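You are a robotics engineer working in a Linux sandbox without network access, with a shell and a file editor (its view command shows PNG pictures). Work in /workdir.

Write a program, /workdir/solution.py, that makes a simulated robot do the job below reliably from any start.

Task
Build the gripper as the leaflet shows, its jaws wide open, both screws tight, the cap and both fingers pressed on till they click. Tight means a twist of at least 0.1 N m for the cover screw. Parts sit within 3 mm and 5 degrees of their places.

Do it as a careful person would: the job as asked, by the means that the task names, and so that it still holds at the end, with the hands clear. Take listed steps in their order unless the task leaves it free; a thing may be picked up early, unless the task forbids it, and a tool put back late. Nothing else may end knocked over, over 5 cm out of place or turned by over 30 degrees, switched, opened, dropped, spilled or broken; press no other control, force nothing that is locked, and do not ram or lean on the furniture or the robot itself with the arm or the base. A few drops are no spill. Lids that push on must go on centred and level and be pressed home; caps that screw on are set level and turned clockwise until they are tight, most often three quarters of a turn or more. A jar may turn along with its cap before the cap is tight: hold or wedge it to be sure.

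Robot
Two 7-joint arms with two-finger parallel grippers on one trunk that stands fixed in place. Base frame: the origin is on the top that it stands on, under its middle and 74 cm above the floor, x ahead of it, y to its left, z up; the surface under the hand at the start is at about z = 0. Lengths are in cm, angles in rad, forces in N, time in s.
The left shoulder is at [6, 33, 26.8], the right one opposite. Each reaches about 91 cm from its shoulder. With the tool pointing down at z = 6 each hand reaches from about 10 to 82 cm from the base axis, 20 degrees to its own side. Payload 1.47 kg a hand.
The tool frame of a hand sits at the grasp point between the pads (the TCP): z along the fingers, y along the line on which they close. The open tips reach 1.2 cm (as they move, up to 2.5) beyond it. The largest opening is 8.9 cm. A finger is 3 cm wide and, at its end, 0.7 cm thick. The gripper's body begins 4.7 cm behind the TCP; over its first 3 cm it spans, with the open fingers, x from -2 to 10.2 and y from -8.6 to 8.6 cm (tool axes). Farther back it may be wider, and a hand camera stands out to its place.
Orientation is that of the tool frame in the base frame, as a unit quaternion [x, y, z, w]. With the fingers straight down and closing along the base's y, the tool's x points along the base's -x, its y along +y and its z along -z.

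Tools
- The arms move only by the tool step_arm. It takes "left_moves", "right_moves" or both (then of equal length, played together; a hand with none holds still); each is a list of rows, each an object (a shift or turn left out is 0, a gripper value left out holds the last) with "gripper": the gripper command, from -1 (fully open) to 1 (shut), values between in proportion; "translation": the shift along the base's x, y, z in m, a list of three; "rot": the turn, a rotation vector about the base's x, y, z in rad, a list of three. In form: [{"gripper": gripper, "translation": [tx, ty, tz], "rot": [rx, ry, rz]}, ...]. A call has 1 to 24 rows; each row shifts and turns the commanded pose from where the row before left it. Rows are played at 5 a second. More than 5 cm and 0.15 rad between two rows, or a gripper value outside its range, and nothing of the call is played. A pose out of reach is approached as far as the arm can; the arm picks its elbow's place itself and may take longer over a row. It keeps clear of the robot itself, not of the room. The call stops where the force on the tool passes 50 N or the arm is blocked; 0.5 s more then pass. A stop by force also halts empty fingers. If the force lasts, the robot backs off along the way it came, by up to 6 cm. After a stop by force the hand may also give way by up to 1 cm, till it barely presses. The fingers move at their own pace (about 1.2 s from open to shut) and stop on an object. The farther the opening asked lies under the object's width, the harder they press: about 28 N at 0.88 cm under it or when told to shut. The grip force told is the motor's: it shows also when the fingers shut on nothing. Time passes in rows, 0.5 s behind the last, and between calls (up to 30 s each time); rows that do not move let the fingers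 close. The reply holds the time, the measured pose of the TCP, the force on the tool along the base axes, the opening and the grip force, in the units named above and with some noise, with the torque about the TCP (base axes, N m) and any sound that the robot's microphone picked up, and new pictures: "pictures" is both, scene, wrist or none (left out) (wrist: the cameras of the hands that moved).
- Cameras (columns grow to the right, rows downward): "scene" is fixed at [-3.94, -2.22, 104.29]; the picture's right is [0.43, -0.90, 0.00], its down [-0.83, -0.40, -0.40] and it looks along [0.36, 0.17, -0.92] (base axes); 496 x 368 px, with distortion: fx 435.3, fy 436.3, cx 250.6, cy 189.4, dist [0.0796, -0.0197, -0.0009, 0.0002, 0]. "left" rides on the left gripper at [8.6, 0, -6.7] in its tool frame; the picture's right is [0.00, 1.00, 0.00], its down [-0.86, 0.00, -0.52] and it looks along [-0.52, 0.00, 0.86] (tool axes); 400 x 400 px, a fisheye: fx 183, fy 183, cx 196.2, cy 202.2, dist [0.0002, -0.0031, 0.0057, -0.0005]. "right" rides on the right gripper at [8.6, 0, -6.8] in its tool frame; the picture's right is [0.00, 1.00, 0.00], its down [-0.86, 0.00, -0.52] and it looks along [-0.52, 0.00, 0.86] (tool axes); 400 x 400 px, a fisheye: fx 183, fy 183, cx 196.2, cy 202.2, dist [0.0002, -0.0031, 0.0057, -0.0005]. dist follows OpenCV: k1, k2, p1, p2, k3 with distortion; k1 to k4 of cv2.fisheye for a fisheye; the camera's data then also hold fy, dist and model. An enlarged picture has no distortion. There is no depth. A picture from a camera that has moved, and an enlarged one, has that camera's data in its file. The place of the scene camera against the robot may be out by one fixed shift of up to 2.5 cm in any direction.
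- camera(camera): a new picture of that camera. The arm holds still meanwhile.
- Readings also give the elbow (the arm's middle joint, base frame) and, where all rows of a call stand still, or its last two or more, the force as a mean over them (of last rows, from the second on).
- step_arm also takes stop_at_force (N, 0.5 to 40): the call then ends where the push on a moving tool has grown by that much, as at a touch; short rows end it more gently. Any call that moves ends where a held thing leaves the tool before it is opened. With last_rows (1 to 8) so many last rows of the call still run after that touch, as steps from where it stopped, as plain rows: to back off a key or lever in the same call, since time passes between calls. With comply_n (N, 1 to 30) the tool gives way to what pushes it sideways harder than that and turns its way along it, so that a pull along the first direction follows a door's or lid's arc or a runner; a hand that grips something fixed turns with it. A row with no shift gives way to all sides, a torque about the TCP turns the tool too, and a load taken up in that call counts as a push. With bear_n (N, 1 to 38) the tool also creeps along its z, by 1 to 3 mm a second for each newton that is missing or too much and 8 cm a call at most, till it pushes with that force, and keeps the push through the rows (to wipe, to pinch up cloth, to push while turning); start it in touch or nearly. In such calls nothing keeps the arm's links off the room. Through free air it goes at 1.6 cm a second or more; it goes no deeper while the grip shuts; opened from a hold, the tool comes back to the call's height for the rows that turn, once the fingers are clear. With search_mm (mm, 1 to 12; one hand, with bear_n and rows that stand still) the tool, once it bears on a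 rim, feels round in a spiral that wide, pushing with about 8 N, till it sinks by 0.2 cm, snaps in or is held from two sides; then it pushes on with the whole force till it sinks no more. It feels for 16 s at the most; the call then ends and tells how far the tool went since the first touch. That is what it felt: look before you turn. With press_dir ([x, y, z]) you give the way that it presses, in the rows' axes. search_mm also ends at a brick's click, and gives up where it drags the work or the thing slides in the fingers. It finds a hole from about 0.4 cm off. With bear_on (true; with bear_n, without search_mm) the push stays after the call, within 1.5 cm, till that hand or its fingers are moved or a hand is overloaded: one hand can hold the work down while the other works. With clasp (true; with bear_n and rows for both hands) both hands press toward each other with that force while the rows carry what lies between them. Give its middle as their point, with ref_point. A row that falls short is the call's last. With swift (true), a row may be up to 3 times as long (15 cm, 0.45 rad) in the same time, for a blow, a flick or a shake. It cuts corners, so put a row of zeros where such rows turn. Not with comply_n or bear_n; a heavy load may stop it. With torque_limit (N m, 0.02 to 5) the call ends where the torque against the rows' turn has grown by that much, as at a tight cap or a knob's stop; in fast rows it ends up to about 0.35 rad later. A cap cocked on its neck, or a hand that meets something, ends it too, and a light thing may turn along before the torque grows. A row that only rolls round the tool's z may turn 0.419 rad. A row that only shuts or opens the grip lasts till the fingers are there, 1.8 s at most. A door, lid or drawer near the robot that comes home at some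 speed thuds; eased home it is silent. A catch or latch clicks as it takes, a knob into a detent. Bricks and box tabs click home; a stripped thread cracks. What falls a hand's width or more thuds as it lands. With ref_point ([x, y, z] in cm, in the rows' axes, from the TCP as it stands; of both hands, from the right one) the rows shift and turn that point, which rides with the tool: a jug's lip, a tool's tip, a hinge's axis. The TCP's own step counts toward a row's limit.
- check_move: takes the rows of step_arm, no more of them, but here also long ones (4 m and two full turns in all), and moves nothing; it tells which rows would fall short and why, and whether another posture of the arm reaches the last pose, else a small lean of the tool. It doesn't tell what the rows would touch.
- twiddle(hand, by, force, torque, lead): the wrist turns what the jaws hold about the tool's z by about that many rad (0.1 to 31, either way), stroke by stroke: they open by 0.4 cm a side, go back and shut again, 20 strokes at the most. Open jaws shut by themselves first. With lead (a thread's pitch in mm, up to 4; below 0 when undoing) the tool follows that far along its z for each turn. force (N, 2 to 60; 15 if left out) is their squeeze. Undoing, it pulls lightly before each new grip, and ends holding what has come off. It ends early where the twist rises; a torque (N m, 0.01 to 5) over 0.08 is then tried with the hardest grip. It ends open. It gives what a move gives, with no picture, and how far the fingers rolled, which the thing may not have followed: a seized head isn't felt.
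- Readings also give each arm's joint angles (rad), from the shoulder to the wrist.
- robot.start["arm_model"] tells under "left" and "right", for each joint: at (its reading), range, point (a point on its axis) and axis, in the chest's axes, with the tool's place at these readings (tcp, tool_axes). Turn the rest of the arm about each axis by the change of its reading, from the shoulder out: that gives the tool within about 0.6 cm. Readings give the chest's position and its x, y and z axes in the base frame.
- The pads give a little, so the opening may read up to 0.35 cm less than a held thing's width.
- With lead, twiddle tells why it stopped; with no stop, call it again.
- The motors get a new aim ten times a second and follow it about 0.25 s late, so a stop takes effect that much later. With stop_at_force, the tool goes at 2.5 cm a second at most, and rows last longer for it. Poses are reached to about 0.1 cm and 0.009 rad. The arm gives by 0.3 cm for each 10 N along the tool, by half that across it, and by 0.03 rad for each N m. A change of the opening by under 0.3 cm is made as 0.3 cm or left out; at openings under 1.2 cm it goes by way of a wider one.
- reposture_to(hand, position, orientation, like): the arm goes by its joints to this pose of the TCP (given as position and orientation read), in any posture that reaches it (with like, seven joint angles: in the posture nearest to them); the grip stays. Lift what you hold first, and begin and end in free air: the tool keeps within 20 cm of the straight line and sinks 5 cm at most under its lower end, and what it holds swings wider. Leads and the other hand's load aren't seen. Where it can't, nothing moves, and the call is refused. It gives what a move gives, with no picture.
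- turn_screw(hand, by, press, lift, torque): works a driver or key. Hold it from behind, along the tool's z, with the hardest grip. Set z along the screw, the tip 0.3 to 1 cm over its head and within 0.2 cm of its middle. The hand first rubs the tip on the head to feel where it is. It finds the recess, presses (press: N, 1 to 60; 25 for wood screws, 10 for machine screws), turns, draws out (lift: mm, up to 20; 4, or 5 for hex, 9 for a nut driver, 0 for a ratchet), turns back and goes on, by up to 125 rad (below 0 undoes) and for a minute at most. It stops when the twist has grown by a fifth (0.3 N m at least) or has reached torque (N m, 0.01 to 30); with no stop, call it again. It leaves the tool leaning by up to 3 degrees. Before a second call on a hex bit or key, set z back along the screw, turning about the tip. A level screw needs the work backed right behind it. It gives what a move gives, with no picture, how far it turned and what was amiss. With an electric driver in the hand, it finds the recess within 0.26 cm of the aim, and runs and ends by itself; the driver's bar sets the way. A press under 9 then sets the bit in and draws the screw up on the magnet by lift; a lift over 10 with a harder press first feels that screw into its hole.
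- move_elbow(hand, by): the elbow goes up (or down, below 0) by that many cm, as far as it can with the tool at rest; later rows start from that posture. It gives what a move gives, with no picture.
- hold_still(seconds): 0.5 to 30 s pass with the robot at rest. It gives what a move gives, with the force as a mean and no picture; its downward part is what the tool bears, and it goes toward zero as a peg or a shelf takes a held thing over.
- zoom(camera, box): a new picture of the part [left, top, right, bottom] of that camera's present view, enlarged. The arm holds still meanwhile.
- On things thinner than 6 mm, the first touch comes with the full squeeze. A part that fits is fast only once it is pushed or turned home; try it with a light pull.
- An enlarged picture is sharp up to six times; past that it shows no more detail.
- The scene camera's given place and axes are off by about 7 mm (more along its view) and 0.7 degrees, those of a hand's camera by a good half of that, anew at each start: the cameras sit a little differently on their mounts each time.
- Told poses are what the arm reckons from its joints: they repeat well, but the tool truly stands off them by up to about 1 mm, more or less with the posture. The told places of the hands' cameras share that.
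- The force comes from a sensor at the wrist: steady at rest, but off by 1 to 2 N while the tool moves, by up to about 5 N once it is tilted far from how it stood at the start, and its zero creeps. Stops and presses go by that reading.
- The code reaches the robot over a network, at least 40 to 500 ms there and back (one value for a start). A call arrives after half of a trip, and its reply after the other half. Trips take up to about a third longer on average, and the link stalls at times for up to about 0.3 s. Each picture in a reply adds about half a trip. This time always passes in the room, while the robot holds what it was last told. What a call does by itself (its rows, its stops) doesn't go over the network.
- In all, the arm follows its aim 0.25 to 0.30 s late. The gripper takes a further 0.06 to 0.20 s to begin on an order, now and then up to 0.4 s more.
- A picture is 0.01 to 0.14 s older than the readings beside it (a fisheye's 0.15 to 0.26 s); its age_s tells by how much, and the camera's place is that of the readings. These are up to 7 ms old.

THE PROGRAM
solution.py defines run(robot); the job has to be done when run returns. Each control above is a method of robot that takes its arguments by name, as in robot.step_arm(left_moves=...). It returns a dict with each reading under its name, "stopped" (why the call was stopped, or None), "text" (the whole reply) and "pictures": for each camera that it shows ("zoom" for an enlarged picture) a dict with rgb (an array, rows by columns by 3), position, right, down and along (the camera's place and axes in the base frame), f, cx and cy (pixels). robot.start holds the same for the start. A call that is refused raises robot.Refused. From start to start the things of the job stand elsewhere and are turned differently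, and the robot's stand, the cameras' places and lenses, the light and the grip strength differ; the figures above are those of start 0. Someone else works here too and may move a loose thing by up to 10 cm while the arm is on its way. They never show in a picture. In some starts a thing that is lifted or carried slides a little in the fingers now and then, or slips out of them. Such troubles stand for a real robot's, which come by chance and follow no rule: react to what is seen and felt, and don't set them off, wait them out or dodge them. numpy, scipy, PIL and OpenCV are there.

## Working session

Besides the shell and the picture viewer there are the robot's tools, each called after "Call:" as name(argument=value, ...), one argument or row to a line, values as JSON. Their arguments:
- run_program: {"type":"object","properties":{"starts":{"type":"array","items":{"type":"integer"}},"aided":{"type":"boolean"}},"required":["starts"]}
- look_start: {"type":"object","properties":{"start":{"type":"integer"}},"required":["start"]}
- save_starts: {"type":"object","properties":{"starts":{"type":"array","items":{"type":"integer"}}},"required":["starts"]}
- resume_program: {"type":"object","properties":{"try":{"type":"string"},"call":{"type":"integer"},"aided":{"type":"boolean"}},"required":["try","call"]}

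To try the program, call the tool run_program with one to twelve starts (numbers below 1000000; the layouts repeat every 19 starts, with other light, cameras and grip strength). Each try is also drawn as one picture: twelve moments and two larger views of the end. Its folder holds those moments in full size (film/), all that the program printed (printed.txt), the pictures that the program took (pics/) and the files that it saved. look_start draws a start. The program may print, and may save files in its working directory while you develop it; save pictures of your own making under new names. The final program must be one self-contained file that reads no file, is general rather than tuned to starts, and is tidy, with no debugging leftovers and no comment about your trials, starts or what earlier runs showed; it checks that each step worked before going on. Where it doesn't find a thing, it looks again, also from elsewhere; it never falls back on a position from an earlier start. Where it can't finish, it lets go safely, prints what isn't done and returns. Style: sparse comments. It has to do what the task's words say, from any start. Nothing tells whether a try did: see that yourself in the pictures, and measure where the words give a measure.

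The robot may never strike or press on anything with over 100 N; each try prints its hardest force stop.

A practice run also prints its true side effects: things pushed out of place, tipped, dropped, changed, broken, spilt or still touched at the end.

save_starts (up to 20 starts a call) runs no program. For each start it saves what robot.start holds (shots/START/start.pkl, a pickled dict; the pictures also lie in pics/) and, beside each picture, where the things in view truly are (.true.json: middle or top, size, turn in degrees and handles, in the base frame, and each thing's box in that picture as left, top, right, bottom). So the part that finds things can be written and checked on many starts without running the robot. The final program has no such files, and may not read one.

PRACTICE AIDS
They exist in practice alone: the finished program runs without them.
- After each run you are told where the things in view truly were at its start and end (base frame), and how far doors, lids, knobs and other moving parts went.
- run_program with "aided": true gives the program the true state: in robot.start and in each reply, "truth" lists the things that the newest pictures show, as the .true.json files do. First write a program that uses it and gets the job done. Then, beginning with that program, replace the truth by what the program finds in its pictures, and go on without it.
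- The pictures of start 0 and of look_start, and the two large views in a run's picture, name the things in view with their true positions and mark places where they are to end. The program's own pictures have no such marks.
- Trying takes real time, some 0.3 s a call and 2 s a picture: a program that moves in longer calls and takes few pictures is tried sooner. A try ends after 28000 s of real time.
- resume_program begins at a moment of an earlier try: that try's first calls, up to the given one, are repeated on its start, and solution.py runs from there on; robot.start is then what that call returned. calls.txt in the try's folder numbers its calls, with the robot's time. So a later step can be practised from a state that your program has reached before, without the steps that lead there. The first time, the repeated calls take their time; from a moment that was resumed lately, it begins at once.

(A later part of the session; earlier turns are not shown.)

```bash
cd /workdir && cat src/e_motion.py
```

```text
# ---------------------------------------------------------------- kinematics and clearance

WIDEST = 8.9
NO_LOAD = np.zeros((0, 4))


def tip_reach(gap):
    """How far the fingertips stand out beyond the TCP."""
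    return np.sqrt(25 - (gap - 2.1) ** 2 / 4) - 2.48


def jaw_balls(gap):
    """The two jaws as balls (x, y, z, radius) in the tool frame."""
    tip, half, balls = tip_reach(gap), gap / 2, []
    for s in (-1, 1):
        balls += [(x, s * (half + 0.33), tip - z, 0.33)
                  for x in (-1.2, -0.6, 0, 0.6, 1.2) for z in (0.33, 0.9, 1.6, 2.5, 3.5)]
        balls += [(x, s * (half + y), tip - 0.1, 0.1) for x in (-1.42, 1.42) for y in (0.1, 0.55)]
        balls += [(x, s * (half + 0.9), tip - z, 0.32) for x in (-0.45, 0.45) for z in (1.15, 2, 3)]
        balls += [(x, s * (half + 0.8), tip - z, 0.8) for x in (-0.6, 0.6) for z in (4.6, 5.8)]
        balls += [(0, s * (half + 2.3), tip - 5.8, 1.0), (0, s * (4.2 + 0.39 * gap), tip - 6.8, 1.1)]
    return np.array(balls)


PALM_BALLS = np.array(
    [(0, y, -6.7, 2.1) for y in (-3.3, 0, 3.3)] + [(0, y, -9.7, 3.0) for y in (-2.4, 2.4)]
    + [(8.5, 0, -7.5, 2.0), (5.5, 0, -9.5, 1.2), (-4.2, 0, -8.5, 2.0), (-4.2, 0, -10.8, 2.0)]
    + [(0, 0, -z, 4.5) for z in (13.5, 17, 21, 25)])


def hand_balls(gap):
    return np.vstack([jaw_balls(gap), PALM_BALLS])


def hand_screens(tool, gap):
    return [(PALM, tool)] + [(JAW, tool @ turn(Z, a) @ shift(0, gap / 2, tip_reach(gap))) for a in (0, PI)]


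def hand_blocks(tool, gap):
    found = blocks_of([prism(rect(-6.3, 10.6, -2.5, 2.5), -13, -5.3), rod(4.6, -30, -11)], tool)
    return found + [b for shape, T in hand_screens(tool, gap) for b in blocks_of(shape.solids, T)]


def placed(poses, balls):
    """The balls at each of the poses."""
    centres = balls[:, :3] @ poses[:, :3, :3].transpose(0, 2, 1) + poses[:, None, :3, 3]
    return np.concatenate([centres, np.broadcast_to(balls[:, 3:], centres.shape[:2] + (1,))], 2)


def dots(points, radius=0.0):
    """Each point as a set of one ball."""
    return np.c_[points, np.full(len(points), radius)][:, None]


def block(x0, x1, y0, y1, z0, z1):
    low, high = np.array([x0, y0, z0], float), np.array([x1, y1, z1], float)
    return pose((low + high) / 2), (high - low) / 2, False


def blocks_of(solids, T):
    """Solids as obstacles: pose, half sizes, whether round."""
    blocks = []
    for s in solids:
        if not s["cut"]:
            low, high = np.r_[s["outline"].min(0), s["z"][0]], np.r_[s["outline"].max(0), s["z"][1]]
            blocks.append((T @ pose((low + high) / 2), (high - low) / 2, "r" in s))
    return blocks


def distances(balls, blocks):
    """For each set of balls, its least distance from the blocks (4 cm at most)."""
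    least = np.full(len(balls), 4.0)
    low = (balls[..., :3] - balls[..., 3:]).reshape(-1, 3).min(0) - 4
    high = (balls[..., :3] + balls[..., 3:]).reshape(-1, 3).max(0) + 4
    for T, half, is_round in blocks:
        extent = np.abs(T[:3, :3]) @ half
        if (T[:3, 3] + extent < low).any() or (T[:3, 3] - extent > high).any():
            continue
        p = np.abs((balls[..., :3] - T[:3, 3]) @ T[:3, :3])
        d = np.stack([np.hypot(p[..., 0], p[..., 1]) - half[0], p[..., 2] - half[2]], -1) if is_round else p - half
        distance = np.sqrt((np.maximum(d, 0) ** 2).sum(-1)) + np.minimum(d.max(-1), 0)
        least = np.minimum(least, (distance - balls[..., 3]).min(-1))
    return least


def clearance(balls, blocks):
    """The same, with the table as a further block."""
    return np.minimum((balls[..., 2] - balls[..., 3]).min(-1), distances(balls, blocks))


class Arm:
    def __init__(self, model, chest):
        self.zero, self.limits = np.array(model["at"]), np.array(model["range"]) + (0.05, -0.05)
        self.points, self.axes = np.array(model["point"]) + chest, unit(np.array(model["axis"]))
        self.tcp = pose(np.add(model["tcp"], chest), Rotation.from_matrix(np.transpose(model["tool_axes"])).as_matrix())
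        self.foot, self.roll_sense = self.points[0] * (1, 1, 0), np.sign(self.axes[6] @ self.tcp[:3, 2])
        shoulder, top, elbow, wrist = self.points[[0, 2, 3, 4]]
        bend = wrist + self.axes[4] * ((elbow - wrist) @ self.axes[4])
        self.link_balls = {
            2: [(*c, 7.5) for c in np.linspace(shoulder, top, 5)[2:]] + [(*(elbow + k * self.axes[3]), 6) for k in (-5, 5)],
            4: [(*c, 5.5) for c in np.linspace(bend, wrist, 7)] + [(*(wrist + k * self.axes[5]), 5) for k in (-4.5, 4.5)]}

    def frames(self, q):
        """For each posture, how each link has moved from the model's posture."""
        angles = np.atleast_2d(q) - self.zero
        steps = np.tile(np.eye(4), angles.shape + (1, 1))
        steps[..., :3, :3] = Rotation.from_rotvec((angles[..., None] * self.axes).reshape(-1, 3)).as_matrix().reshape(-1, 7, 3, 3)
        steps[..., :3, 3] = self.points - np.einsum("njab,jb->nja", steps[..., :3, :3], self.points)
        for j in range(1, 7):
            steps[:, j] = steps[:, j - 1] @ steps[:, j]
        return steps

    def tool(self, q):
        return self.frames(q)[:, 6] @ self.tcp

    def balls(self, q):
        frames = self.frames(q)
        return np.concatenate([placed(frames[:, j], np.array(b)) for j, b in self.link_balls.items()], 1)

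    def solve(self, goals, q, rounds=40, relax=0.1):
        """Postures for the tool poses, found from the seeds q, and which of them arrive."""
        q = np.array(q, float)
        for k in range(rounds + 1):
            frames = self.frames(q)
            T = frames[:, 6] @ self.tcp
            error = np.c_[(goals[..., :3, 3] - T[:, :3, 3]) / 30,
                          Rotation.from_matrix(goals[..., :3, :3] @ T[:, :3, :3].transpose(0, 2, 1)).as_rotvec()]
            if k == rounds:
                return q, norm(error, axis=1) < 0.003
            axes = np.einsum("njab,jb->nja", frames[..., :3, :3], self.axes)
            points = np.einsum("njab,jb->nja", frames[..., :3, :3], self.points) + frames[..., :3, 3]
            J = np.concatenate([np.cross(axes, T[:, None, :3, 3] - points) / 30, axes], 2).transpose(0, 2, 1)
            ease = -relax * self.strain(q, slope=True).clip(-2, 2) * (k < rounds - 8)
            wanted = error - np.einsum("nij,nj->ni", J, ease)
            pull = np.linalg.solve(J @ J.transpose(0, 2, 1) + 0.002 * np.eye(6), wanted[..., None])[..., 0]
            step = ease + np.einsum("nij,ni->nj", J, pull)
            q = (q + step / np.maximum(1, np.abs(step).max(1, keepdims=True) / 0.5)).clip(*self.limits.T)

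    def strain(self, q, slope=False):
        """How awkward a posture is: a twisted upper arm, joints near their stops."""
        over = q - q.clip(self.limits[:, 0] + 0.35, self.limits[:, 1] - 0.35)
        twist = np.array([0, 0, 0.5, 0, 0.05, 0, 0])
        return 2 * twist * q + 12 * over if slope else (twist * q ** 2 + 6 * over ** 2).sum(-1)

    def stretch(self, tools):
        """Roughly how far the wrist would be outside its easy reach."""
        out = norm(tools[..., :3, 3] - 24.7 * tools[..., :3, 2] - self.points[0], axis=-1)
        return np.maximum(0, np.maximum(out - 66, 25 - out))

    def seeds(self, goal, now):
        swing = heading(goal[:3, 3] - self.foot) * self.axes[0, 2]
        rough = [(swing, 0, 0, 2.0, a, b, c) for a, b in ((0, 1.2), (-1.5, 1.2), (1.5, 1.2), (0, -0.6), (-2.6, 0.8), (2.6, 0.8))
                 for c in (-2.1, 0, 2.1)]
        return np.vstack([now, rough]).clip(*self.limits.T)


COLUMN = Shape([rod(6.4, 0, 1.3), rod(4.9, 1.3, 15), rod(6.8, 15, 34)], 5, 0.2)
STAND = Shape([rod(5.6, 0, 10), prism(rect(-9, 6.5, -3.2, 3.2), 9, 13), rod(3.5, 13, 100, (-2, 0))], 5, 0.2)
ROBOT = [(COLUMN, shift(6, -33)), (COLUMN, shift(6, 33)), (STAND, np.eye(4))]
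BERTH = [rod(6.5, 0, 1.4), rod(7.3, 1.4, 3), rod(8.1, 3, 9), rod(7.5, 9, 34)]   # what the robot keeps free round a column
COLUMNS = [b for _, T in ROBOT[:2] for b in blocks_of(BERTH, T)]
TRUNK = blocks_of(STAND.solids, np.eye(4))


class Rig:
    """The robot, with the aims last given to it."""

    def __init__(self, robot):
        self.robot, self.state = robot, dict(robot.start)
        chest = np.array(self.state["chest position"])
        self.arms = {h: Arm(robot.start["arm_model"][h], chest) for h in HANDS}
        self.aim = {h: self.tool(h) for h in HANDS}
        self.mount = {h: np.eye(4) for h in HANDS}
        self.lens = {h: inv(self.tool(h)) @ View(robot.start["pictures"][h], self.mount[h]).told for h in HANDS}
        self.load, self.parked = {h: NO_LOAD for h in HANDS}, {h: self.joints(h) for h in HANDS}
        self.random, self.heard, self.barred = np.random.default_rng(0), "", []

    def call(self, name, **arguments):
        try:
            reply = getattr(self.robot, name)(**arguments)
        except self.robot.Refused as refusal:
            raise Refusal(refusal) from None
        self.state.update(reply)
        self.heard += reply.get("heard") or ""
        called(name, arguments, reply)
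        if "left the tool" in (reply["stopped"] or ""):
            self.aim = {h: self.tool(h) for h in HANDS}
            raise Failed("a thing left the jaws")
        return reply

    def tool(self, hand):
        return pose(self.state[hand + "_position"], Rotation.from_quat(self.state[hand + "_orientation"]).as_matrix())

    def joints(self, hand):
        return np.array(self.state[hand + "_joint angles"])

    def gap(self, hand):
        return self.state[hand + "_finger_gap"]

    def force(self, hand):
        return np.array(self.state[hand + "_wrist_force"])

    def eye(self, hand):
        """The camera's pose in the tool frame."""
        return self.lens[hand] @ self.mount[hand]

    # ---- straight moves

    def line(self, hand, goal, step=4.0, **options):
        """Moves straight to the goal in rows of 'step' cm; returns why it stopped, if it did."""
        start = self.aim[hand]
        whole = gap_between(start, goal)
        n = int(max(1, np.ceil(norm(whole[:3]) / step), np.ceil(norm(whole[3:]) / np.clip(0.1 * step, 0.02, 0.13))))
        marks = np.round(np.outer(np.arange(n + 1) / n, whole * (0.01, 0.01, 0.01, 1, 1, 1)), 4)
        rows = [{"translation": d[:3].tolist(), "rot": d[3:].tolist()} for d in np.round(np.diff(marks, axis=0), 4)]
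        for k in range(0, n, 24):
            stopped = self.call("step_arm", **{hand + "_moves": rows[k:k + 24]}, **options)["stopped"]
            if stopped:
                self.aim[hand] = self.tool(hand)
                if "row's line" in stopped:
                    way = unit(whole[:3])
                    self.aim[hand][:3, 3] = start[:3, 3] + way * ((self.tool(hand) - start)[:3, 3] @ way)
                    self.aim[hand][:3, :3] = (start if norm(whole[3:]) < 0.01 else self.tool(hand))[:3, :3]
                return stopped
        self.aim[hand] = nudged(start, marks[-1] * (100, 100, 100, 1, 1, 1))
        short = gap_between(self.tool(hand), self.aim[hand])
        if norm(short[:3]) > 1.0 or norm(short[3:]) > 0.08:
            self.aim[hand] = self.tool(hand)
            return "fell short"
        return None

    def feel_in(self, hand, force):
        """Bears down and feels round for the way in."""
        reply = self.call("step_arm", **{hand + "_moves": [{}] * 3}, bear_n=force, search_mm=2, press_dir=[0, 0, -1])
        self.aim[hand] = self.tool(hand)
        return reply

    def twist(self, hand, point, angle, press, torque):
        """Turns clockwise about the vertical through the point while bearing down; tells whether the torque ended it."""
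        before = self.tool(hand)
        reply = self.call("step_arm", **{hand + "_moves": [{"rot": [0, 0, -angle / 24]}] * 24}, bear_n=press, press_dir=[0, 0, -1],
                          torque_limit=torque, ref_point=(point - self.tool(hand)[:3, 3]).tolist())
        trace("  twist", wrap(heading(before[:3, 0]) - heading(self.tool(hand)[:3, 0])), "dz", (self.tool(hand) - before)[2, 3], self.force(hand), np.array(self.state[hand + "_torque"]), "q7", self.joints(hand)[6], self.gap(hand))
        self.aim[hand] = self.tool(hand)
        return "torque" in (reply["stopped"] or "")

    def jaws(self, hand, gap):
        """Opens or shuts to this gap; 0 is the hardest grip."""
        self.call("step_arm", **{hand + "_moves": [{"gripper": float(np.clip(1 - 2 * gap / WIDEST, -1, 1))}]})

    def rest(self, hand, rows=2):
        """Waits, and takes the pose reached for the aim; after a press the two may have drifted apart."""
        self.call("step_arm", **{hand + "_moves": [{}] * rows})
        self.aim[hand] = self.tool(hand)

    # ---- planned moves

    def room(self, hand, q, blocks, gap=None, alone=False):
        """Clearance of arm, hand and load in each posture, from the blocks and from the robot itself.

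        With 'alone', the other arm is taken to be parked."""
        arm, second = self.arms[hand], other(hand)
        own = np.vstack([hand_balls(self.gap(hand) if gap is None else gap), self.load[hand]])
        hands, links = placed(arm.tool(q), own), arm.balls(q)
        least = np.minimum(clearance(hands, blocks + COLUMNS + TRUNK), clearance(links, blocks + TRUNK))
        least = np.minimum(least, clearance(links[:, 7:], COLUMNS))
        stout = hands[:, own[:, 3] > 0.9]
        theirs = self.arms[second].balls(self.parked[second] if alone else self.joints(second))
        theirs[:, :5, 3] += 3
        theirs[:, 0] = *self.arms[second].points[0], 15   # the robot keeps this far from a shoulder
        if not alone:
            theirs = np.concatenate([theirs, placed(self.tool(second)[None], np.vstack([PALM_BALLS, self.load[second]]))], 1)
        for a, b in ((stout, links[:, :5]), (np.concatenate([stout, links], 1), theirs)):
            apart = norm(a[:, :, None, :3] - b[:, None, :, :3], axis=-1) - a[:, :, None, 3] - b[:, None, :, 3]
            least = np.minimum(least, apart.min((1, 2)))
        return least

    def postures(self, hand, poses, blocks, gap=None, margin=0.0, alone=False):
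        """Postures for the first pose from which the others follow in straight moves, easiest first, with costs."""
        arm, now = self.arms[hand], self.joints(hand)
        q, good = arm.solve(poses[0], arm.seeds(poses[0], now))
        q = q[good]
        if not len(q):
            return []
        q = q[np.unique(np.round(q / 0.4), axis=0, return_index=True)[1]]
        good, cost, after = self.room(hand, q, blocks, gap, alone) > margin, arm.strain(q), q
        for T in poses[1:]:
            before = after
            after, arrives = arm.solve(T, before, 12)
            good &= arrives & (np.abs(after - before).max(1) < 1.2) & (self.room(hand, after, [], gap, alone) > -0.5)
            good &= clearance(arm.balls(after), blocks) > 0
            cost = np.maximum(cost, arm.strain(after))
        cost = cost + 0.12 * norm(q - now, axis=1) + 0.6 * (np.abs(after[:, 5]) < 0.2)
        for barred in [p for h, p in self.barred if h == hand]:
            good &= np.abs(q - barred).max(1) > 0.3
        return [(cost[i], q[i]) for i in np.argsort(cost) if good[i]]

    def route(self, hand, goal, blocks):
        """Postures that lead to the goal posture in clear joint moves, or None."""
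        arm, start = self.arms[hand], self.joints(hand)
        ends = self.room(hand, np.array([start, goal]), blocks)

        def advance(a, b, margin):
            q = np.linspace(a, b, 4 + int(np.abs(b - a).max() / 0.05))
            at = arm.tool(q)[:, :3, 3]
            needed = np.minimum(margin, np.min([min(e, 0.8 * e) - 0.1 + 0.08 * margin * norm(at - arm.tool(p)[0, :3, 3], axis=1)
                                                for e, p in zip(ends, (start, goal))], axis=0))
            clear = self.room(hand, q, blocks) > needed
            return b if clear.all() else q[max(0, clear.argmin() - 3)]

        def withdrawn(q):
            T = arm.tool(q)[0]
            inward = unit((arm.foot - T[:3, 3]) * (1, 1, 0))
            ways = [rise * (Z + k * inward) for k in (0, 0.5, -1) for rise in (5, 10, 16, 22)]
            ways += [10 * (np.cos(a) * X + np.sin(a) * Y + 0.3 * Z) for a in np.arange(6) * PI / 3]
            return arm.solve(np.array([shift(*way) @ T for way in ways]), [q] * len(ways), 12)[0]

        def shortened(path, margin):
            if len(path) == 1:
                return []
            far = next((i for i in range(len(path) - 1, 1, -1) if advance(path[0], path[i], margin) is path[i]), 1)
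            return [path[far]] + shortened(path[far:], margin)

        if advance(start, goal, 2.5) is goal:
            return [goal]
        for margin, attempts in ((2.5, 70), (1.2, 250)):
            trees = [[[end, q] for q in withdrawn(end) if advance(end, q, margin) is q] + [[end]] for end in (start, goal)]
            for attempt in range(attempts):
                branches = [tree[attempt % len(tree)] for tree in trees]
                meeting = branches[1][-1]
                if attempt >= 12:
                    meeting = self.random.normal((branches[0][-1] + meeting) / 2, min(0.1 + 0.012 * attempt, 1)).clip(*arm.limits.T)
                    branches = [min(tree, key=lambda branch: norm((branch[-1] - meeting)[:6])) for tree in trees]
                for tree, branch in zip(trees, branches):
                    tree.append(branch + [advance(branch[-1], meeting, margin)])
                if all(tree[-1][-1] is meeting for tree in trees):
                    return shortened(trees[0][-1] + trees[1][-1][-2::-1], margin)
        return None

    def swing(self, hand, goal, q):
        """One joint move; where the robot will not plan it, the tool is led along the same way. Tells whether it arrived."""
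        try:
            stopped = self.call("reposture_to", hand=hand, position=goal[:3, 3].tolist(), like=q.tolist(),
                                orientation=Rotation.from_matrix(goal[:3, :3]).as_quat().tolist())["stopped"]
            self.aim[hand] = self.tool(hand) if stopped else goal.copy()
            return not stopped
        except Refusal:
            start = self.joints(hand)
            way = [self.aim[hand], *self.arms[hand].tool(np.linspace(start, q, 3 + int(np.abs(q - start).max() / 0.3))[1:-1]), goal]
            for behind, ahead in zip(way, way[1:]):
                if self.line(hand, ahead, 3.0):
                    trace("refused", hand, q, "stuck", self.joints(hand) - q)
                    self.line(hand, behind, 3.0)
                    return False
            trace("refused", hand, q, "glided", self.joints(hand) - q)
            return np.abs(self.joints(hand) - q).max() < 0.7

    def travel(self, hand, goal, q, blocks):
        """Goes through free air to the goal pose, in posture q. Tells whether it arrived."""
        arm, path = self.arms[hand], self.route(hand, q, blocks)
        if path is None:
            return False
        stops = [p for a, b in zip([self.joints(hand)] + path, path) for p in np.linspace(a, b, 2 + int(np.abs(b - a).max() / 1.3))[1:]]
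        if all(self.swing(hand, arm.tool(p)[0], p) for p in stops[:-1]) and self.swing(hand, goal, q):
            return True
        self.barred.append((hand, q))
        return False

    def reach(self, hand, poses, blocks, gap=None):
        """Travels to the first pose, in a posture fit for the others."""
        return any(self.travel(hand, poses[0], q, blocks) for _, q in self.postures(hand, poses, blocks, gap)[:4])

    # ---- pictures

    def snap(self, hand, point, half):
        """An enlarged picture from the hand's camera, of what lies within 'half' cm of the point."""
        fisheye = self.robot.start["pictures"][hand]
        p = carry(inv(self.tool(hand) @ self.eye(hand)), point)
        centre = np.array([fisheye["cx"], fisheye["cy"]]) + fisheye["f"] * unit(p[:2]) * angle_between(p, Z)
        size = np.clip(fisheye["f"] * np.arctan(half / norm(p)), 33, 110)
        centre = centre.clip(size, np.array(fisheye["rgb"].shape[1::-1]) - size)
        box = np.round(np.r_[centre - size, centre + size]).astype(int).tolist()
        view = View(self.call("zoom", camera=hand, box=box)["pictures"]["zoom"], self.mount[hand])
        view.screens = ROBOT + [screen for h in HANDS for screen in hand_screens(self.tool(h), self.gap(h))]
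        keep(view, self, hand)
        return view

    def viewpoint(self, hand, point, distance, yaw, lean, above=0.14):
        """The tool pose whose camera sees the point, clear of the jaws, leaning so far from the vertical."""
        eye = self.eye(hand)
        sight = eye[:3, :3] @ turn(X, above)[:3, 2]
        T = tool_down(yaw, angle_between(sight, Z) - lean)
        return pose(point - carry(T, eye[:3, 3] + sight * distance), T[:3, :3])
```

```bash
cd /workdir && sed -n 1,260p src/f_scene.py
```

```text
# ---------------------------------------------------------------- what lies where

FREE = (1.0, 1.0, 1.0, 0.5, 0.5, 0.5)
LYING = (1.0, 1.0, 0.2, 0.1, 0.1, 0.5)
FLAT = (1.0, 1.0, 0.1, 0.004, 0.004, 0.3)
SLIDING = (0.4, 0.05, 0.03, 0.005, 0.005, 0.02)
SCANS = ((36, (9, 27, 45, 61)), (30, (0, 18, 36, 54)), (41, (5, 22, 40, 57)))
SMALL = (SLIDE, PINION, SCREW, BUSH, CAP, FINGER, PAD)


class Thing:
    """A thing at pose T; once it is built in, 'seat' is its pose on the body."""

    def __init__(self, kind, T, sure=1.0):
        self.kind, self.T, self.sure = kind, T, sure
        self.seat, self.seen_by, self.share, self.fast = None, None, 1.0, False

    @property
    def middle(self):
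        return carry(self.T, self.kind.shape.middle)

    @property
    def lowest(self):
        return carry(self.T, self.kind.shape.hull)[:, 2].min()

    def covers(self, points, margin=0.5):
        """The share of the points that lie in the thing, or this close to it."""
        return (distances(dots(points), blocks_of(self.kind.bulk, self.T)) < margin).mean()


class Scene:
    """The things found so far, and the looking for them."""

    def __init__(self, rig):
        self.rig, self.things, self.lost = rig, [], []
        self.doubtful, self.hints, self.duds = [], [], []
        self.surveyed, self.driver_rest, self.body_astray = False, None, False

    def one(self, kind):
        return next((t for t in self.things if t.kind is kind), None)

    def built(self):
        return [t for t in self.things if t.seat is not None]

    def strays(self):
        """The parts that are not built in yet."""
        return [t for t in self.things if t.seat is None and t.kind in (COVER, *SMALL)]

    def missing(self, kind):
        return kind.count - sum(t.kind is kind for t in self.things)

    def assembly(self):
        T = self.one(BODY).T
        return Model([(t.kind.shape, t.seat) for t in self.built()], shift(*T[:2, 3]) @ turn(Z, heading(T[:3, 0])), FLAT)

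    def move_body(self, T):
        for thing in self.built():
            thing.T = T @ thing.seat

    def register(self, views, models=(), slack=0.6, wobble=0.05):
        """Corrects the pose of the assembly from the pictures, fitting the other models along with it."""
        whole = self.assembly()
        for reach in (slack, 0.08) if views else ():
            views = fit(views, [*models, whole], reach, wobble=wobble)
        sketch(views, [*models, whole], "compare")
        trace("  body", show6(gap_between(whole.prior, whole.T)), whole.share, whole.least, "drift", views and views[-1].drift)
        self.body_astray = whole.share < 0.5
        if self.body_astray:
            raise Failed("the body is not where it was")
        self.move_body(whole.T)
        return views

    def jaw(self, member):
        """The built parts that slide as one with this one."""
        return [t for t in self.built() if t.kind in (SLIDE, FINGER, PAD) and t.seat[0, 3] * member.seat[0, 3] > 0]

    def measure_jaw(self, views, member, slack, screens=()):
        """Corrects where a jaw stands on the body; tells whether it was seen."""
        riders, body = self.jaw(member), self.one(BODY).T
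        model = Model([(t.kind.shape, inv(member.seat) @ t.seat) for t in riders], member.T, SLIDING, body)
        for reach in (slack, 0.08):
            fit(views, [model], reach, self.screens(riders) + list(screens), 0.001)
        trace("  jaw", show6(gap_between(member.seat, inv(body) @ model.T)), model.share, model.length)
        for thing, (_, T) in zip(riders, model.placed()) if model.share > 0.5 else ():
            thing.T, thing.seat = T, inv(body) @ T
        return model.share > 0.5

    def blocks(self, without=()):
        leaflet = self.one(LEAFLET)
        if leaflet is None:
            return [block(0, 60, -100, 100, 0, 12), block(42, 60, -100, 100, 0, 27), block(56, 90, -100, 100, 0, 100)]
        foot, ys = leaflet.T[:3, 3], [t.middle[1] for t in self.things]
        upright = pose(foot, turn(Z, heading(leaflet.T[:3, 0]))[:3, :3])
        found = blocks_of([prism(rect(-21, 21, 13, 19.5), 0, 24), prism(rect(-21, 21, 6.5, 13), 0, 11)], upright)
        found += [block(foot[0] + 20, 150, -150, 150, 0, 100), block(20, 90, max(max(ys) + 20, foot[1] + 58), 150, 0, 27)]
        return found + [b for t in self.things if t not in without for b in blocks_of(t.kind.bulk, t.T)]

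    def screens(self, without=()):
        return [(t.kind.shape, t.T) for t in self.things if t not in without and t.kind not in (BOARD, TRAY)]

    def floor_at(self, point, margin=0.0):
        """The height of what a thing would lie on there."""
        for board in self.things:
            if board.kind in (BOARD, TRAY) and (np.abs(carry(inv(board.T), point)[:2]) < board.kind.shape.high[:2] + margin).all():
                return BOARD_TOP
        return 0.0

    def floors(self, point, margin):
        return sorted({self.floor_at(point, -margin), self.floor_at(point, margin)})

    # ---- getting pictures

    def go_first(self, hand, poses, blocks, gap=None):
        """Travels to the easiest of the first few poses that the arm can take."""
        ranked = []
        for rank, T in poses:
            ranked += [(rank + cost, T, q) for cost, q in self.rig.postures(hand, [T], blocks, gap, 0.7)[:2]]
            if len(ranked) >= 7:
                break
        arrived = any(self.rig.travel(hand, T, q, blocks) for _, T, q in sorted(ranked, key=lambda r: r[0])[:5])
        if not arrived: trace("NO POSE", hand, len(poses), len(ranked))
        return arrived

    def park(self, hand):
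        side, foot = (1 if hand == "left" else -1), self.rig.arms[hand].foot
        poses = [(0.2 * k, pose(foot) @ turn(Z, side * swing) @ shift(42, 0, 45) @ tool_down(PI + twist))
                 for k, swing in enumerate((0.9, 0.6, 1.2)) for twist in (0, -1.5, 1.5)]
        if any(norm((self.rig.tool(hand) - T)[:3, 3]) < 2 for _, T in poses) or self.go_first(hand, poses, self.blocks()):
            self.rig.parked[hand] = self.rig.joints(hand)

    def take_view(self, hand, point, spread, distance, leans, earlier=(), target=(), avoid=()):
        """Brings the camera to where it sees the point, from a side apart from the earlier eyes."""
        rig, blocks = self.rig, self.blocks() + list(avoid)
        choices = [(0.3 * i + 0.5 * j, rig.viewpoint(hand, point, distance * far, yaw, lean))
                   for i, lean in enumerate(leans) for j, far in enumerate((1, 1.3, 1.7, 2.2)) for yaw in np.arange(18) * PI / 9]
        tools = np.array([T for _, T in choices])
        free = clearance(placed(tools, hand_balls(rig.gap(hand))), blocks + COLUMNS + TRUNK) > 1.5
        free &= rig.arms[hand].stretch(tools) < 4
        eyes = (tools @ rig.eye(hand))[:, :3, 3]
        hidden = np.zeros((4, len(eyes)), bool)
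        for shape, T in ROBOT + self.screens(target) + hand_screens(rig.tool(other(hand)), rig.gap(other(hand))):
            back = inv(T)
            for row, off in zip(hidden, np.array([X, -X, Y, -Y]) * spread):
                row |= shape.hides(np.tile(carry(back, point + off), (len(eyes), 1)), carry(back, eyes))
        poses = []
        for i in np.flatnonzero(free & (hidden.sum(0) < 3)):
            (rank, T), sight = choices[i], eyes[i] - point
            apart = min([angle_between(sight, eye - point) for eye in earlier] + [1.2])
            poses.append((rank + hidden[:, i].sum() + 2.5 * (1.2 - apart) ** 2 + 0.25 * norm(gap_between(rig.tool(hand), T)[3:]), T))
        return self.go_first(hand, sorted(poses, key=lambda p: p[0]), blocks)

    def look(self, hand, point, half, stands, target=(), avoid=(), apart=()):
        """Pictures of the point from several sides; a stand is a distance and the leans to try."""
        views = []
        for distance, *leans in stands:
            if self.take_view(hand, point, min(1.0, half / 3), distance, leans, [*apart, *(v.camera[:3, 3] for v in views)], target, avoid):
                views.append(self.rig.snap(hand, point, half))
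        return views

    def sweep(self, hand, x, y):
        """Three pictures of a strip of the table, from high above it."""
        rig = self.rig
        poses = [(0, rig.viewpoint(hand, np.array([x, y, 0]), 43, yaw, 0, 0.33)) for yaw in (-PI / 2, PI / 2)]
        if not self.go_first(hand, poses, self.blocks()):
            return []
        return [rig.snap(hand, np.array([at, y, 0]), 15.5) for at in (x - 23, x, x + 22)]

    def overview(self, hand, y):
        """A wide picture toward the back of the table."""
        point = np.array([56, y, 11])
        poses = [(0, self.rig.viewpoint(hand, point, 48, yaw, lean)) for yaw, lean in ((0, 0.75), (0.3, 0.7), (-0.3, 0.7), (0, 0.6))]
        return [self.rig.snap(hand, point, 33)] if self.go_first(hand, poses, self.blocks()) else []

    # ---- finding things in pictures

    def best_fit(self, views, kind, poses, places, grain, leeway, screens=(), tries=3, wobble=0.1, alone=False):
        models = [Model(kind.shape, T, leeway) for _, T in search(views, kind.shape, poses, places, grain)[:tries]]
        return max((self.rated(views, kind, m, 1.5 * grain, screens, wobble, alone) for m in models), key=lambda m: m.worth)

    def rated(self, views, kind, model, slack, screens=(), wobble=0.1, alone=False):
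        fit(views, [model], slack, screens, wobble)
        model.tint = tint(views, kind, model.T, alone)
        model.worth = model.gain * min(1, model.tint / 0.5) - 1e3 * (model.tint < 0.15)
        return model

    def find_big(self, views, kind, places, grain, yaws):
        """Adds the thing, if it is still missing and the pictures show it at one of the places."""
        if self.one(kind):
            return
        height, likely = kind.lying(kind.downs[0]) @ np.r_[kind.shape.middle[:2], 0.7 * kind.shape.high[2], 1], False
        for view in views:
            mask = cv2.blur(np.float32(view.coloured(kind.colour) & ~view.blank), (int(9 * kind.shape.radius),) * 2)
            seen = view.open_to(places + height[:3], margin=0)
            seen[seen] = mask[tuple(view.project(places[seen] + height[:3]).astype(int).T[::-1])] > 0.3
            likely |= seen
        if np.any(likely):
            model = self.best_fit(views, kind, [kind.lying(kind.downs[0], a) for a in yaws], places[likely], grain, FLAT, wobble=0.3)
            trace("big", kind.name, show(model.T), model.share, model.gain, model.tint)
            if model.share > 0.5 and model.tint > 0.4:
                self.things.append(Thing(kind, shift(z=-model.T[2, 3] * (kind in (BOARD, TRAY))) @ model.T))

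    def blot(self, views, things):
        for view in views:
            for shape, T in ROBOT:
                view.blot(shape.solids[:2], T)
            for thing in things:
                view.blot(thing.kind.bulk[1:4] if thing.kind in (BOARD, TRAY) else thing.kind.bulk, thing.T)

    def candidates(self, views, kinds):
        """What may be things of these kinds in the pictures, the likeliest first, none overlapping another.

        Spots that fit none of them are kept as hints."""
        spots, found, done, kept, foot = [], [], [], [], self.one(LEAFLET).T[:3, 3]
        corners = [p for t in self.things if t.kind in (BOARD, TRAY) for p in carry(t.T, t.kind.shape.hull) if p[2] < 1]
        for view in views:
            pixels, busy = view.busy_spots()
            points = view.on_plane(pixels, 1.2)
            within = (points[:, 0] > -6) & (points[:, 0] < foot[0] + 21) & (np.abs(points[:, 1] - foot[1]) < 60)
            spots += zip(busy[within], points[within])

        def doubt(point):
            return 0.5 ** sum(any(norm((point - p)[:2]) < 1.2 for p in group) for group in (corners, self.duds))

        for busy, point in sorted(spots, key=lambda s: -s[0]):
            if any(norm(point - p) < 0.9 for _, p in done) or any(t.sure > 0.55 and t.covers(point[None]) for _, t in found):
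                continue
            done.append((busy * doubt(point), point))
            near = sorted((v for v in views if v.open_to(point + 0.7 * np.array([X, -X, Y, -Y]), margin=10).mean() > 0.4),
                          key=lambda v: np.abs(v.project(point) - v.half).max())[:2]
            for kind in kinds if near else ():
                (u, v), r = near[0].project(point).astype(int), int(near[0].scale_at(point))
                if (near[0].coloured(kind.colour) & near[0].foreign())[max(0, v - r):v + r, max(0, u - r):u + r].mean() > 0.05:
                    grain, half = np.clip(kind.shape.radius / 12, 0.1, 0.35), 0.85 * kind.shape.radius
                    poses = kind.poses(min(0.3, 2 * grain / kind.shape.radius), kind.rests if self.surveyed else kind.downs)
                    model = self.best_fit(near, kind, poses, grid(point, half, grain, self.floors(point, half + 1)), grain, LYING, tries=2, alone=True)
                    if model.share > 0.42 and model.tint > 0.2:
                        sure = model.share * min(1, model.tint / 0.6) * doubt(carry(model.T, kind.shape.middle))
                        found.append((sure * model.worth / len(near), Thing(kind, model.T, sure)))
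        for _, thing in sorted(found, key=lambda f: -f[0]):
            if all(t.covers(carry(thing.T, thing.kind.shape.points[::5])) < 0.4 for t in kept):
                kept.append(thing)
        self.hints = [p for _, p in sorted(done, key=lambda d: -d[0]) if not any(t.covers(p[None]) for t in kept if t.sure > 0.45)]
        return sorted(kept, key=lambda t: -t.sure)

    def add_small(self, views):
        """Adds what the pictures show of the small parts that are missing."""
        self.blot(views, self.things)
        self.doubtful = []
        for thing in self.candidates(views, [kind for kind in SMALL if self.missing(kind) > 0]):
            trace("candidate", thing.kind.name, thing.middle, thing.sure)
            if self.missing(thing.kind) > 0 and thing.sure > 0.45:
                self.things.append(thing)
            elif thing.sure > 0.25:
                self.doubtful.append(thing)

    def calibrate(self, hand):
        """Corrects the camera's mount from pictures of the body."""
        body = self.one(BODY)
        views = self.look(hand, body.middle + 1.5 * Z, 8, [(24, 0.15, 0.55), (17, 0.85, 0.55), (17, 0.85, 0.55), (20, 0.7, 0.55),
```

```bash
cd /workdir && sed -n 260,500p src/f_scene.py
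```

```text
        views = self.look(hand, body.middle + 1.5 * Z, 8, [(24, 0.15, 0.55), (17, 0.85, 0.55), (17, 0.85, 0.55), (20, 0.7, 0.55),
                                                           (17, 0.3, 0.55), (24, 0.85, 0.55)], [body])
        for first in (1.3, 0.9, 1.8) if len(views) > 2 else ():
            model, self.rig.mount[hand][:] = Model(BODY.shape, body.T, FLAT), np.eye(4)
            for slack, wobble in ((first, 0.3), (0.7, 0.2), (0.3, 0.1), (0.1, 0.05)):
                fit(views, [model], slack, wobble=wobble, calibrate=True)
            trace("calibrate", hand, len(views), gap_between(np.eye(4), self.rig.mount[hand]) * (1, 1, 1, 57, 57, 57), show(model.T), model.share)
            if model.share > 0.68:
                body.T = model.T
                return True
        self.rig.mount[hand][:] = np.eye(4)
        return False

    def scan(self, x, ys):
        """Pictures of the whole table from both hands: wide ones, and strips."""
        wide, views = [], []
        for hand, side in (("right", -1), ("left", 1)):
            self.park(other(hand))
            wide += [] if self.one(LEAFLET) else self.overview(hand, side * (ys[0] + 5))
            views += [view for y in ys for view in self.sweep(hand, x, side * y)]
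        self.park("left")
        return wide, views

    def survey(self):
        """Finds the things of the job and calibrates both cameras."""
        across, around, calibrated = np.arange(-6, 7) * 0.07 - PI / 2, np.arange(32) * PI / 32, set()
        for x, ys in SCANS:
            wide, views = self.scan(x, ys)
            self.find_big(wide, LEAFLET, grid((58, 0), (16, 45), 1.2), 1.2, across)
            self.blot(views, self.things)
            self.find_big(views, BODY, grid((32, 0), (20, 45), 0.5), 0.5, around)
            if not self.one(LEAFLET) or not self.one(BODY):
                continue
            for hand in HANDS:
                if hand not in calibrated and self.calibrate(hand):
                    calibrated.add(hand)
                self.park(hand)
            if len(calibrated) < 2:
                self.things.remove(self.one(BODY))
                continue
            self.one(BODY).seat, places = np.eye(4), grid((35, 0), (20, 60), 1)
            self.find_big(views, TRAY, places, 1, across)
            if self.one(TRAY):
                self.find_big(views, BOARD, places[norm(places - self.one(TRAY).middle, axis=1) > 20], 1, across)
                self.find_big(views, DRIVER, grid(self.one(TRAY).middle, 11, 0.5, [BOARD_TOP]), 0.5, np.arange(96) * PI / 48)
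            self.find_big(views, COVER, grid((35, 0), (25, 60), 0.5, [BOARD_TOP]), 0.5, around)
            if all(self.one(kind) for kind in (BOARD, TRAY, DRIVER, COVER)):
                self.add_small(views)
                self.surveyed = True
                return
        raise Failed("the things of the job were not all found")

    # ---- close looks

    def identify(self, views, thing):
        """The pose that fits the close pictures best, as a rated model."""
        kind, point, screens = thing.kind, thing.middle, self.screens([thing])
        grain = np.clip(kind.shape.radius / 14, 0.08, 0.3)
        floors, step = self.floors(point, kind.shape.radius), min(0.25, 2 * grain / kind.shape.radius)
        if thing.lowest > floors[-1] + 0.5:
            floors = thing.lowest + np.array([-0.25, 0, 0.25])
        models = [self.rated(views, kind, Model(kind.shape, thing.T @ U, FREE), 0.4, screens, 0.05)
                  for U in [np.eye(4)] + [shift(z=0.8) @ turn(X, PI)] * (kind is COVER)]
        for down in kind.rests:
            models.append(self.best_fit(views, kind, kind.poses(step, [down]), grid(point, 1.0, grain, floors), grain, FREE, screens, 2, 0.05))
        best = max(models, key=lambda m: m.worth)
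        if best.share < 0.72 or kind.settled(best.T) is None:
            places = grid(point, 1.0, 1.5 * grain, floors)
            models.append(self.best_fit(views, kind, kind.any_poses(0.35), places, 1.5 * grain, FREE, screens, 8, 0.05))
        trace("identify", kind.name, *["%.2f/%.1f" % (m.share, m.worth) for m in models])
        return self.rated(views, kind, Model(kind.shape, max(models, key=lambda m: m.worth).T, FREE), 0.1, screens, 0.05)

    def inspect(self, hand, thing):
        """Measures a loose thing from close by; tells whether it is there."""
        half = thing.kind.shape.radius + 2
        stands = [(13 + half, 0.3, 0.1, 0.6), (13 + half, 0.75, 0.5, 0.2), (13 + half, 0.75, 0.5, 0.2)]
        self.park(other(hand))
        views = self.look(hand, thing.middle, half, stands, [thing])
        if len(views) < 2:
            return False
        model = self.identify(views, thing)
        T = thing.kind.settled(model.T) if thing.lowest < BOARD_TOP + 0.5 else None
        free = show(model.T)
        if T is not None:
            model = self.rated(views, thing.kind, Model(thing.kind.shape, T, FLAT), 0.1, self.screens([thing]), 0.05)
        trace("inspect", hand, thing.kind.name, len(views), free, T is not None, show(model.T), "low %.2f" % carry(model.T, thing.kind.shape.hull)[:, 2].min(), model.share, model.tint)
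        sketch(views, [model], "inspect")
        if model.share < (0.44 if thing.kind is SCREW else 0.48) or model.tint < 0.3:
            return False
        thing.T, thing.seen_by, thing.share = model.T, hand, model.share
        for stale in self.strays():
            if stale is not thing and thing.covers(carry(stale.T, stale.kind.shape.points[::5]), 0.1) > 0.4:
                self.things.remove(stale)
        return True

    def nearer_hand(self, point):
        return min(HANDS, key=lambda h: abs(norm((point - self.rig.arms[h].foot)[:2]) - 30))

    def forget_absent(self, views, things):
        """Forgets those of the things that the pictures no longer show in their places."""
        for thing in things if views else ():
            model = Model(thing.kind.shape, thing.T, LYING)
            fit(views, [model], 0.3, self.screens([thing]), 0.1)
            if model.length > 5 * thing.kind.shape.radius and model.share < 0.38:
                trace("forgotten", thing.kind.name, thing.middle, model.share)
                self.things.remove(thing)

    def look_around(self, point):
        """Pictures of what lies within some 14 cm of the point."""
        hand = self.nearer_hand(point)
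        self.park(other(hand))
        views = self.look(hand, point * (1, 1, 0) + Z, 15, [(34, 0.1, 0.3, 0.5), (34, 0.5, 0.3)], self.things)
        self.forget_absent(views, self.strays())
        return views

    def add_missing(self, views, kind, point, half):
        self.blot(views, self.things)
        for big in (COVER, DRIVER) if kind is DRIVER else (COVER,):
            self.find_big(views, big, grid(point, half, 0.5, (0, BOARD_TOP)), 0.5, np.arange(0, big.period or 2 * PI, 0.07))
        self.add_small(views)

    def search_assembly(self, kind):
        """Adds a thing that has fallen on or against what is built."""
        body, shape, whole = self.one(BODY), kind.shape, self.assembly()
        hand, grain = self.nearer_hand(body.middle), np.clip(shape.radius / 7, 0.15, 0.45)
        self.park(other(hand))
        views = self.look(hand, body.middle + Z, 11, [(27, 0.3, 0.6), (25, 0.8, 0.5), (25, 0.8, 0.5), (25, 0.8, 0.5)], self.built())
        if len(views) < 2:
            return
        views = fit(views, [whole], 0.6)
        places = grid(body.middle, 9 + 0.3 * shape.radius, grain, np.arange(0.3, 12, grain))
        room = distances(dots(places), [b for s, T in whole.placed() for b in blocks_of(s.solids, T)])
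        places = places[np.minimum(room, places[:, 2] + 9 * (room > 3.9)) < min(3.9, 0.8 * shape.radius)]
        places = places[~np.any([s.inside(carry(inv(T), places)) for s, T in whole.placed()], axis=0) | (kind is COVER)]
        crowds = []
        for view in views:
            view.erase(whole)
            crowding = view.crowding(kind.colour, 0.45 * shape.radius * view.scale_at(body.middle))
            u, v = view.project(places).clip(0, 2 * view.half - 1).astype(int).T
            crowds.append(np.sqrt(crowding[v, u]))
        poses = [shift(*-carry(T, shape.middle)) @ T for T in kind.any_poses(min(0.35, 1.3 / shape.radius))]
        places = places[np.argsort(-np.sum(crowds, axis=0))[:np.clip(5_000_000 // len(poses), 600, 12000)]]
        model = self.best_fit(views, kind, poses, places, grain, FREE, self.screens(), 20, 0.05)
        trace("on the assembly", kind.name, show(model.T), model.share, model.length, model.tint)
        sketch(views, [model], "fallen")
        if model.share > 0.4 and model.tint > 0.3:
            self.things.append(Thing(kind, model.T))

    def lose(self, thing):
        self.things.remove(thing)
        self.lost.append(thing.middle)

    def leads(self, kind):
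        """Loose things of this kind to look at: one just lost, those known, then what a wider and wider search brings."""
        def known():
            return sorted((t for t in self.things if t.kind is kind and t.seat is None), key=lambda t: -t.sure)

        def found_by(search, *arguments):
            before = list(self.things)
            search(*arguments)
            return [t for t in known() if t not in before]

        def around(point):
            found = found_by(self.add_missing, self.look_around(point), kind, point, 16)
            if not self.missing(kind):
                yield from found
            if norm((point - self.one(BODY).middle)[:2]) < 20:
                yield from found_by(self.search_assembly, kind)
            yield from found

        while self.lost:
            yield from around(self.lost.pop())
        for thing in known():
            yield thing
            yield from around(thing.middle)
        for x, ys in (None, None), *SCANS:
            if x:
                yield from found_by(self.add_missing, self.scan(x, ys)[1], kind, (35, 0), (30, 65))
            guesses, earlier = [t.T for t in self.doubtful if t.kind is kind][:3], len(self.duds)
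            guesses += [shift(*p[:2], self.floor_at(p)) @ kind.lying(kind.downs[0]) for p in self.hints[:4] if kind in SMALL]
            for thing in (Thing(kind, T, 0) for T in guesses):
                if all(norm((thing.middle - p)[:2]) > 1.2 for p in self.duds[earlier:]):
                    self.things.append(thing)
                    yield thing
        yield from found_by(self.search_assembly, kind)

    def seek(self, kind):
        """A loose thing of this kind, measured from close by."""
        for thing in self.leads(kind):
            if thing not in self.things:
                continue
            if thing.seen_by or self.inspect(self.nearer_hand(thing.middle), thing):
                return thing
            self.duds.append(thing.middle)
            self.things.remove(thing)
        raise Failed(f"no {kind.name} found")

    def review(self):
        """Measures the assembly and its jaws anew, and checks that no part has left it."""
        body, built = self.one(BODY), self.built()
        hand = self.nearer_hand(body.middle)
        self.park(other(hand))
        self.rig.jaws(hand, WIDEST)
        views = self.register(self.look(hand, body.T[:3, 3] + 8 * Z, 8.5, [(24, 0.3, 0.6), (22, 0.8, 0.5), (22, 0.8, 0.5)], built))
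        seen = [any(self.measure_jaw(views, t, slack) for slack in (0.5, 1.2)) for t in built if t.kind is SLIDE]
        self.forget_absent(views, [t for t in built if t.kind in (SCREW, BUSH, CAP, FINGER, PAD)])
        sketch(views, [self.assembly()], "final")
        if self.built() != built or not all(seen):
            raise Failed("a part is not seen where it was built in")

    def find_body_again(self):
        """Finds the body, which may have been moved, with what is built on it."""
        body, top = self.one(BODY), next((t for t in self.built() if t.kind is COVER), self.one(BODY))
        views = self.look_around(body.middle)
        poses = [turn(Z, heading(body.T[:3, 0]) + a) @ top.seat for a in np.arange(-16, 16) * PI / 32]
        if views:
            model = self.best_fit(views, top.kind, poses, grid(body.middle, 13, 0.4), 0.4, FLAT)
            if model.share > 0.45:
                self.move_body(model.T @ inv(top.seat))
        self.review()

    def free_spot(self, radius):
        """A flat place, clear of all things, that both hands reach."""
        body = self.one(BODY).T[:3, 3]
        spots = np.array([p + self.floor_at(p) * Z for p in grid((32, body[1] / 2), (14, 30), 2) if len(self.floors(p, radius + 2)) == 1])
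        blocks = self.blocks([self.one(BOARD)]) + COLUMNS + TRUNK
        room = sum(distances(dots(spots + h * Z, r), blocks) for r, h in ((radius + 1, 0), (radius + 5, 3)))
        strain = sum(np.maximum(0, np.abs(norm(spots - self.rig.arms[h].foot, axis=1) - 44) - 14) for h in HANDS)
        return spots[(room - 0.25 * strain - 0.012 * (spots[:, 0] - 32) ** 2).argmax()]
```

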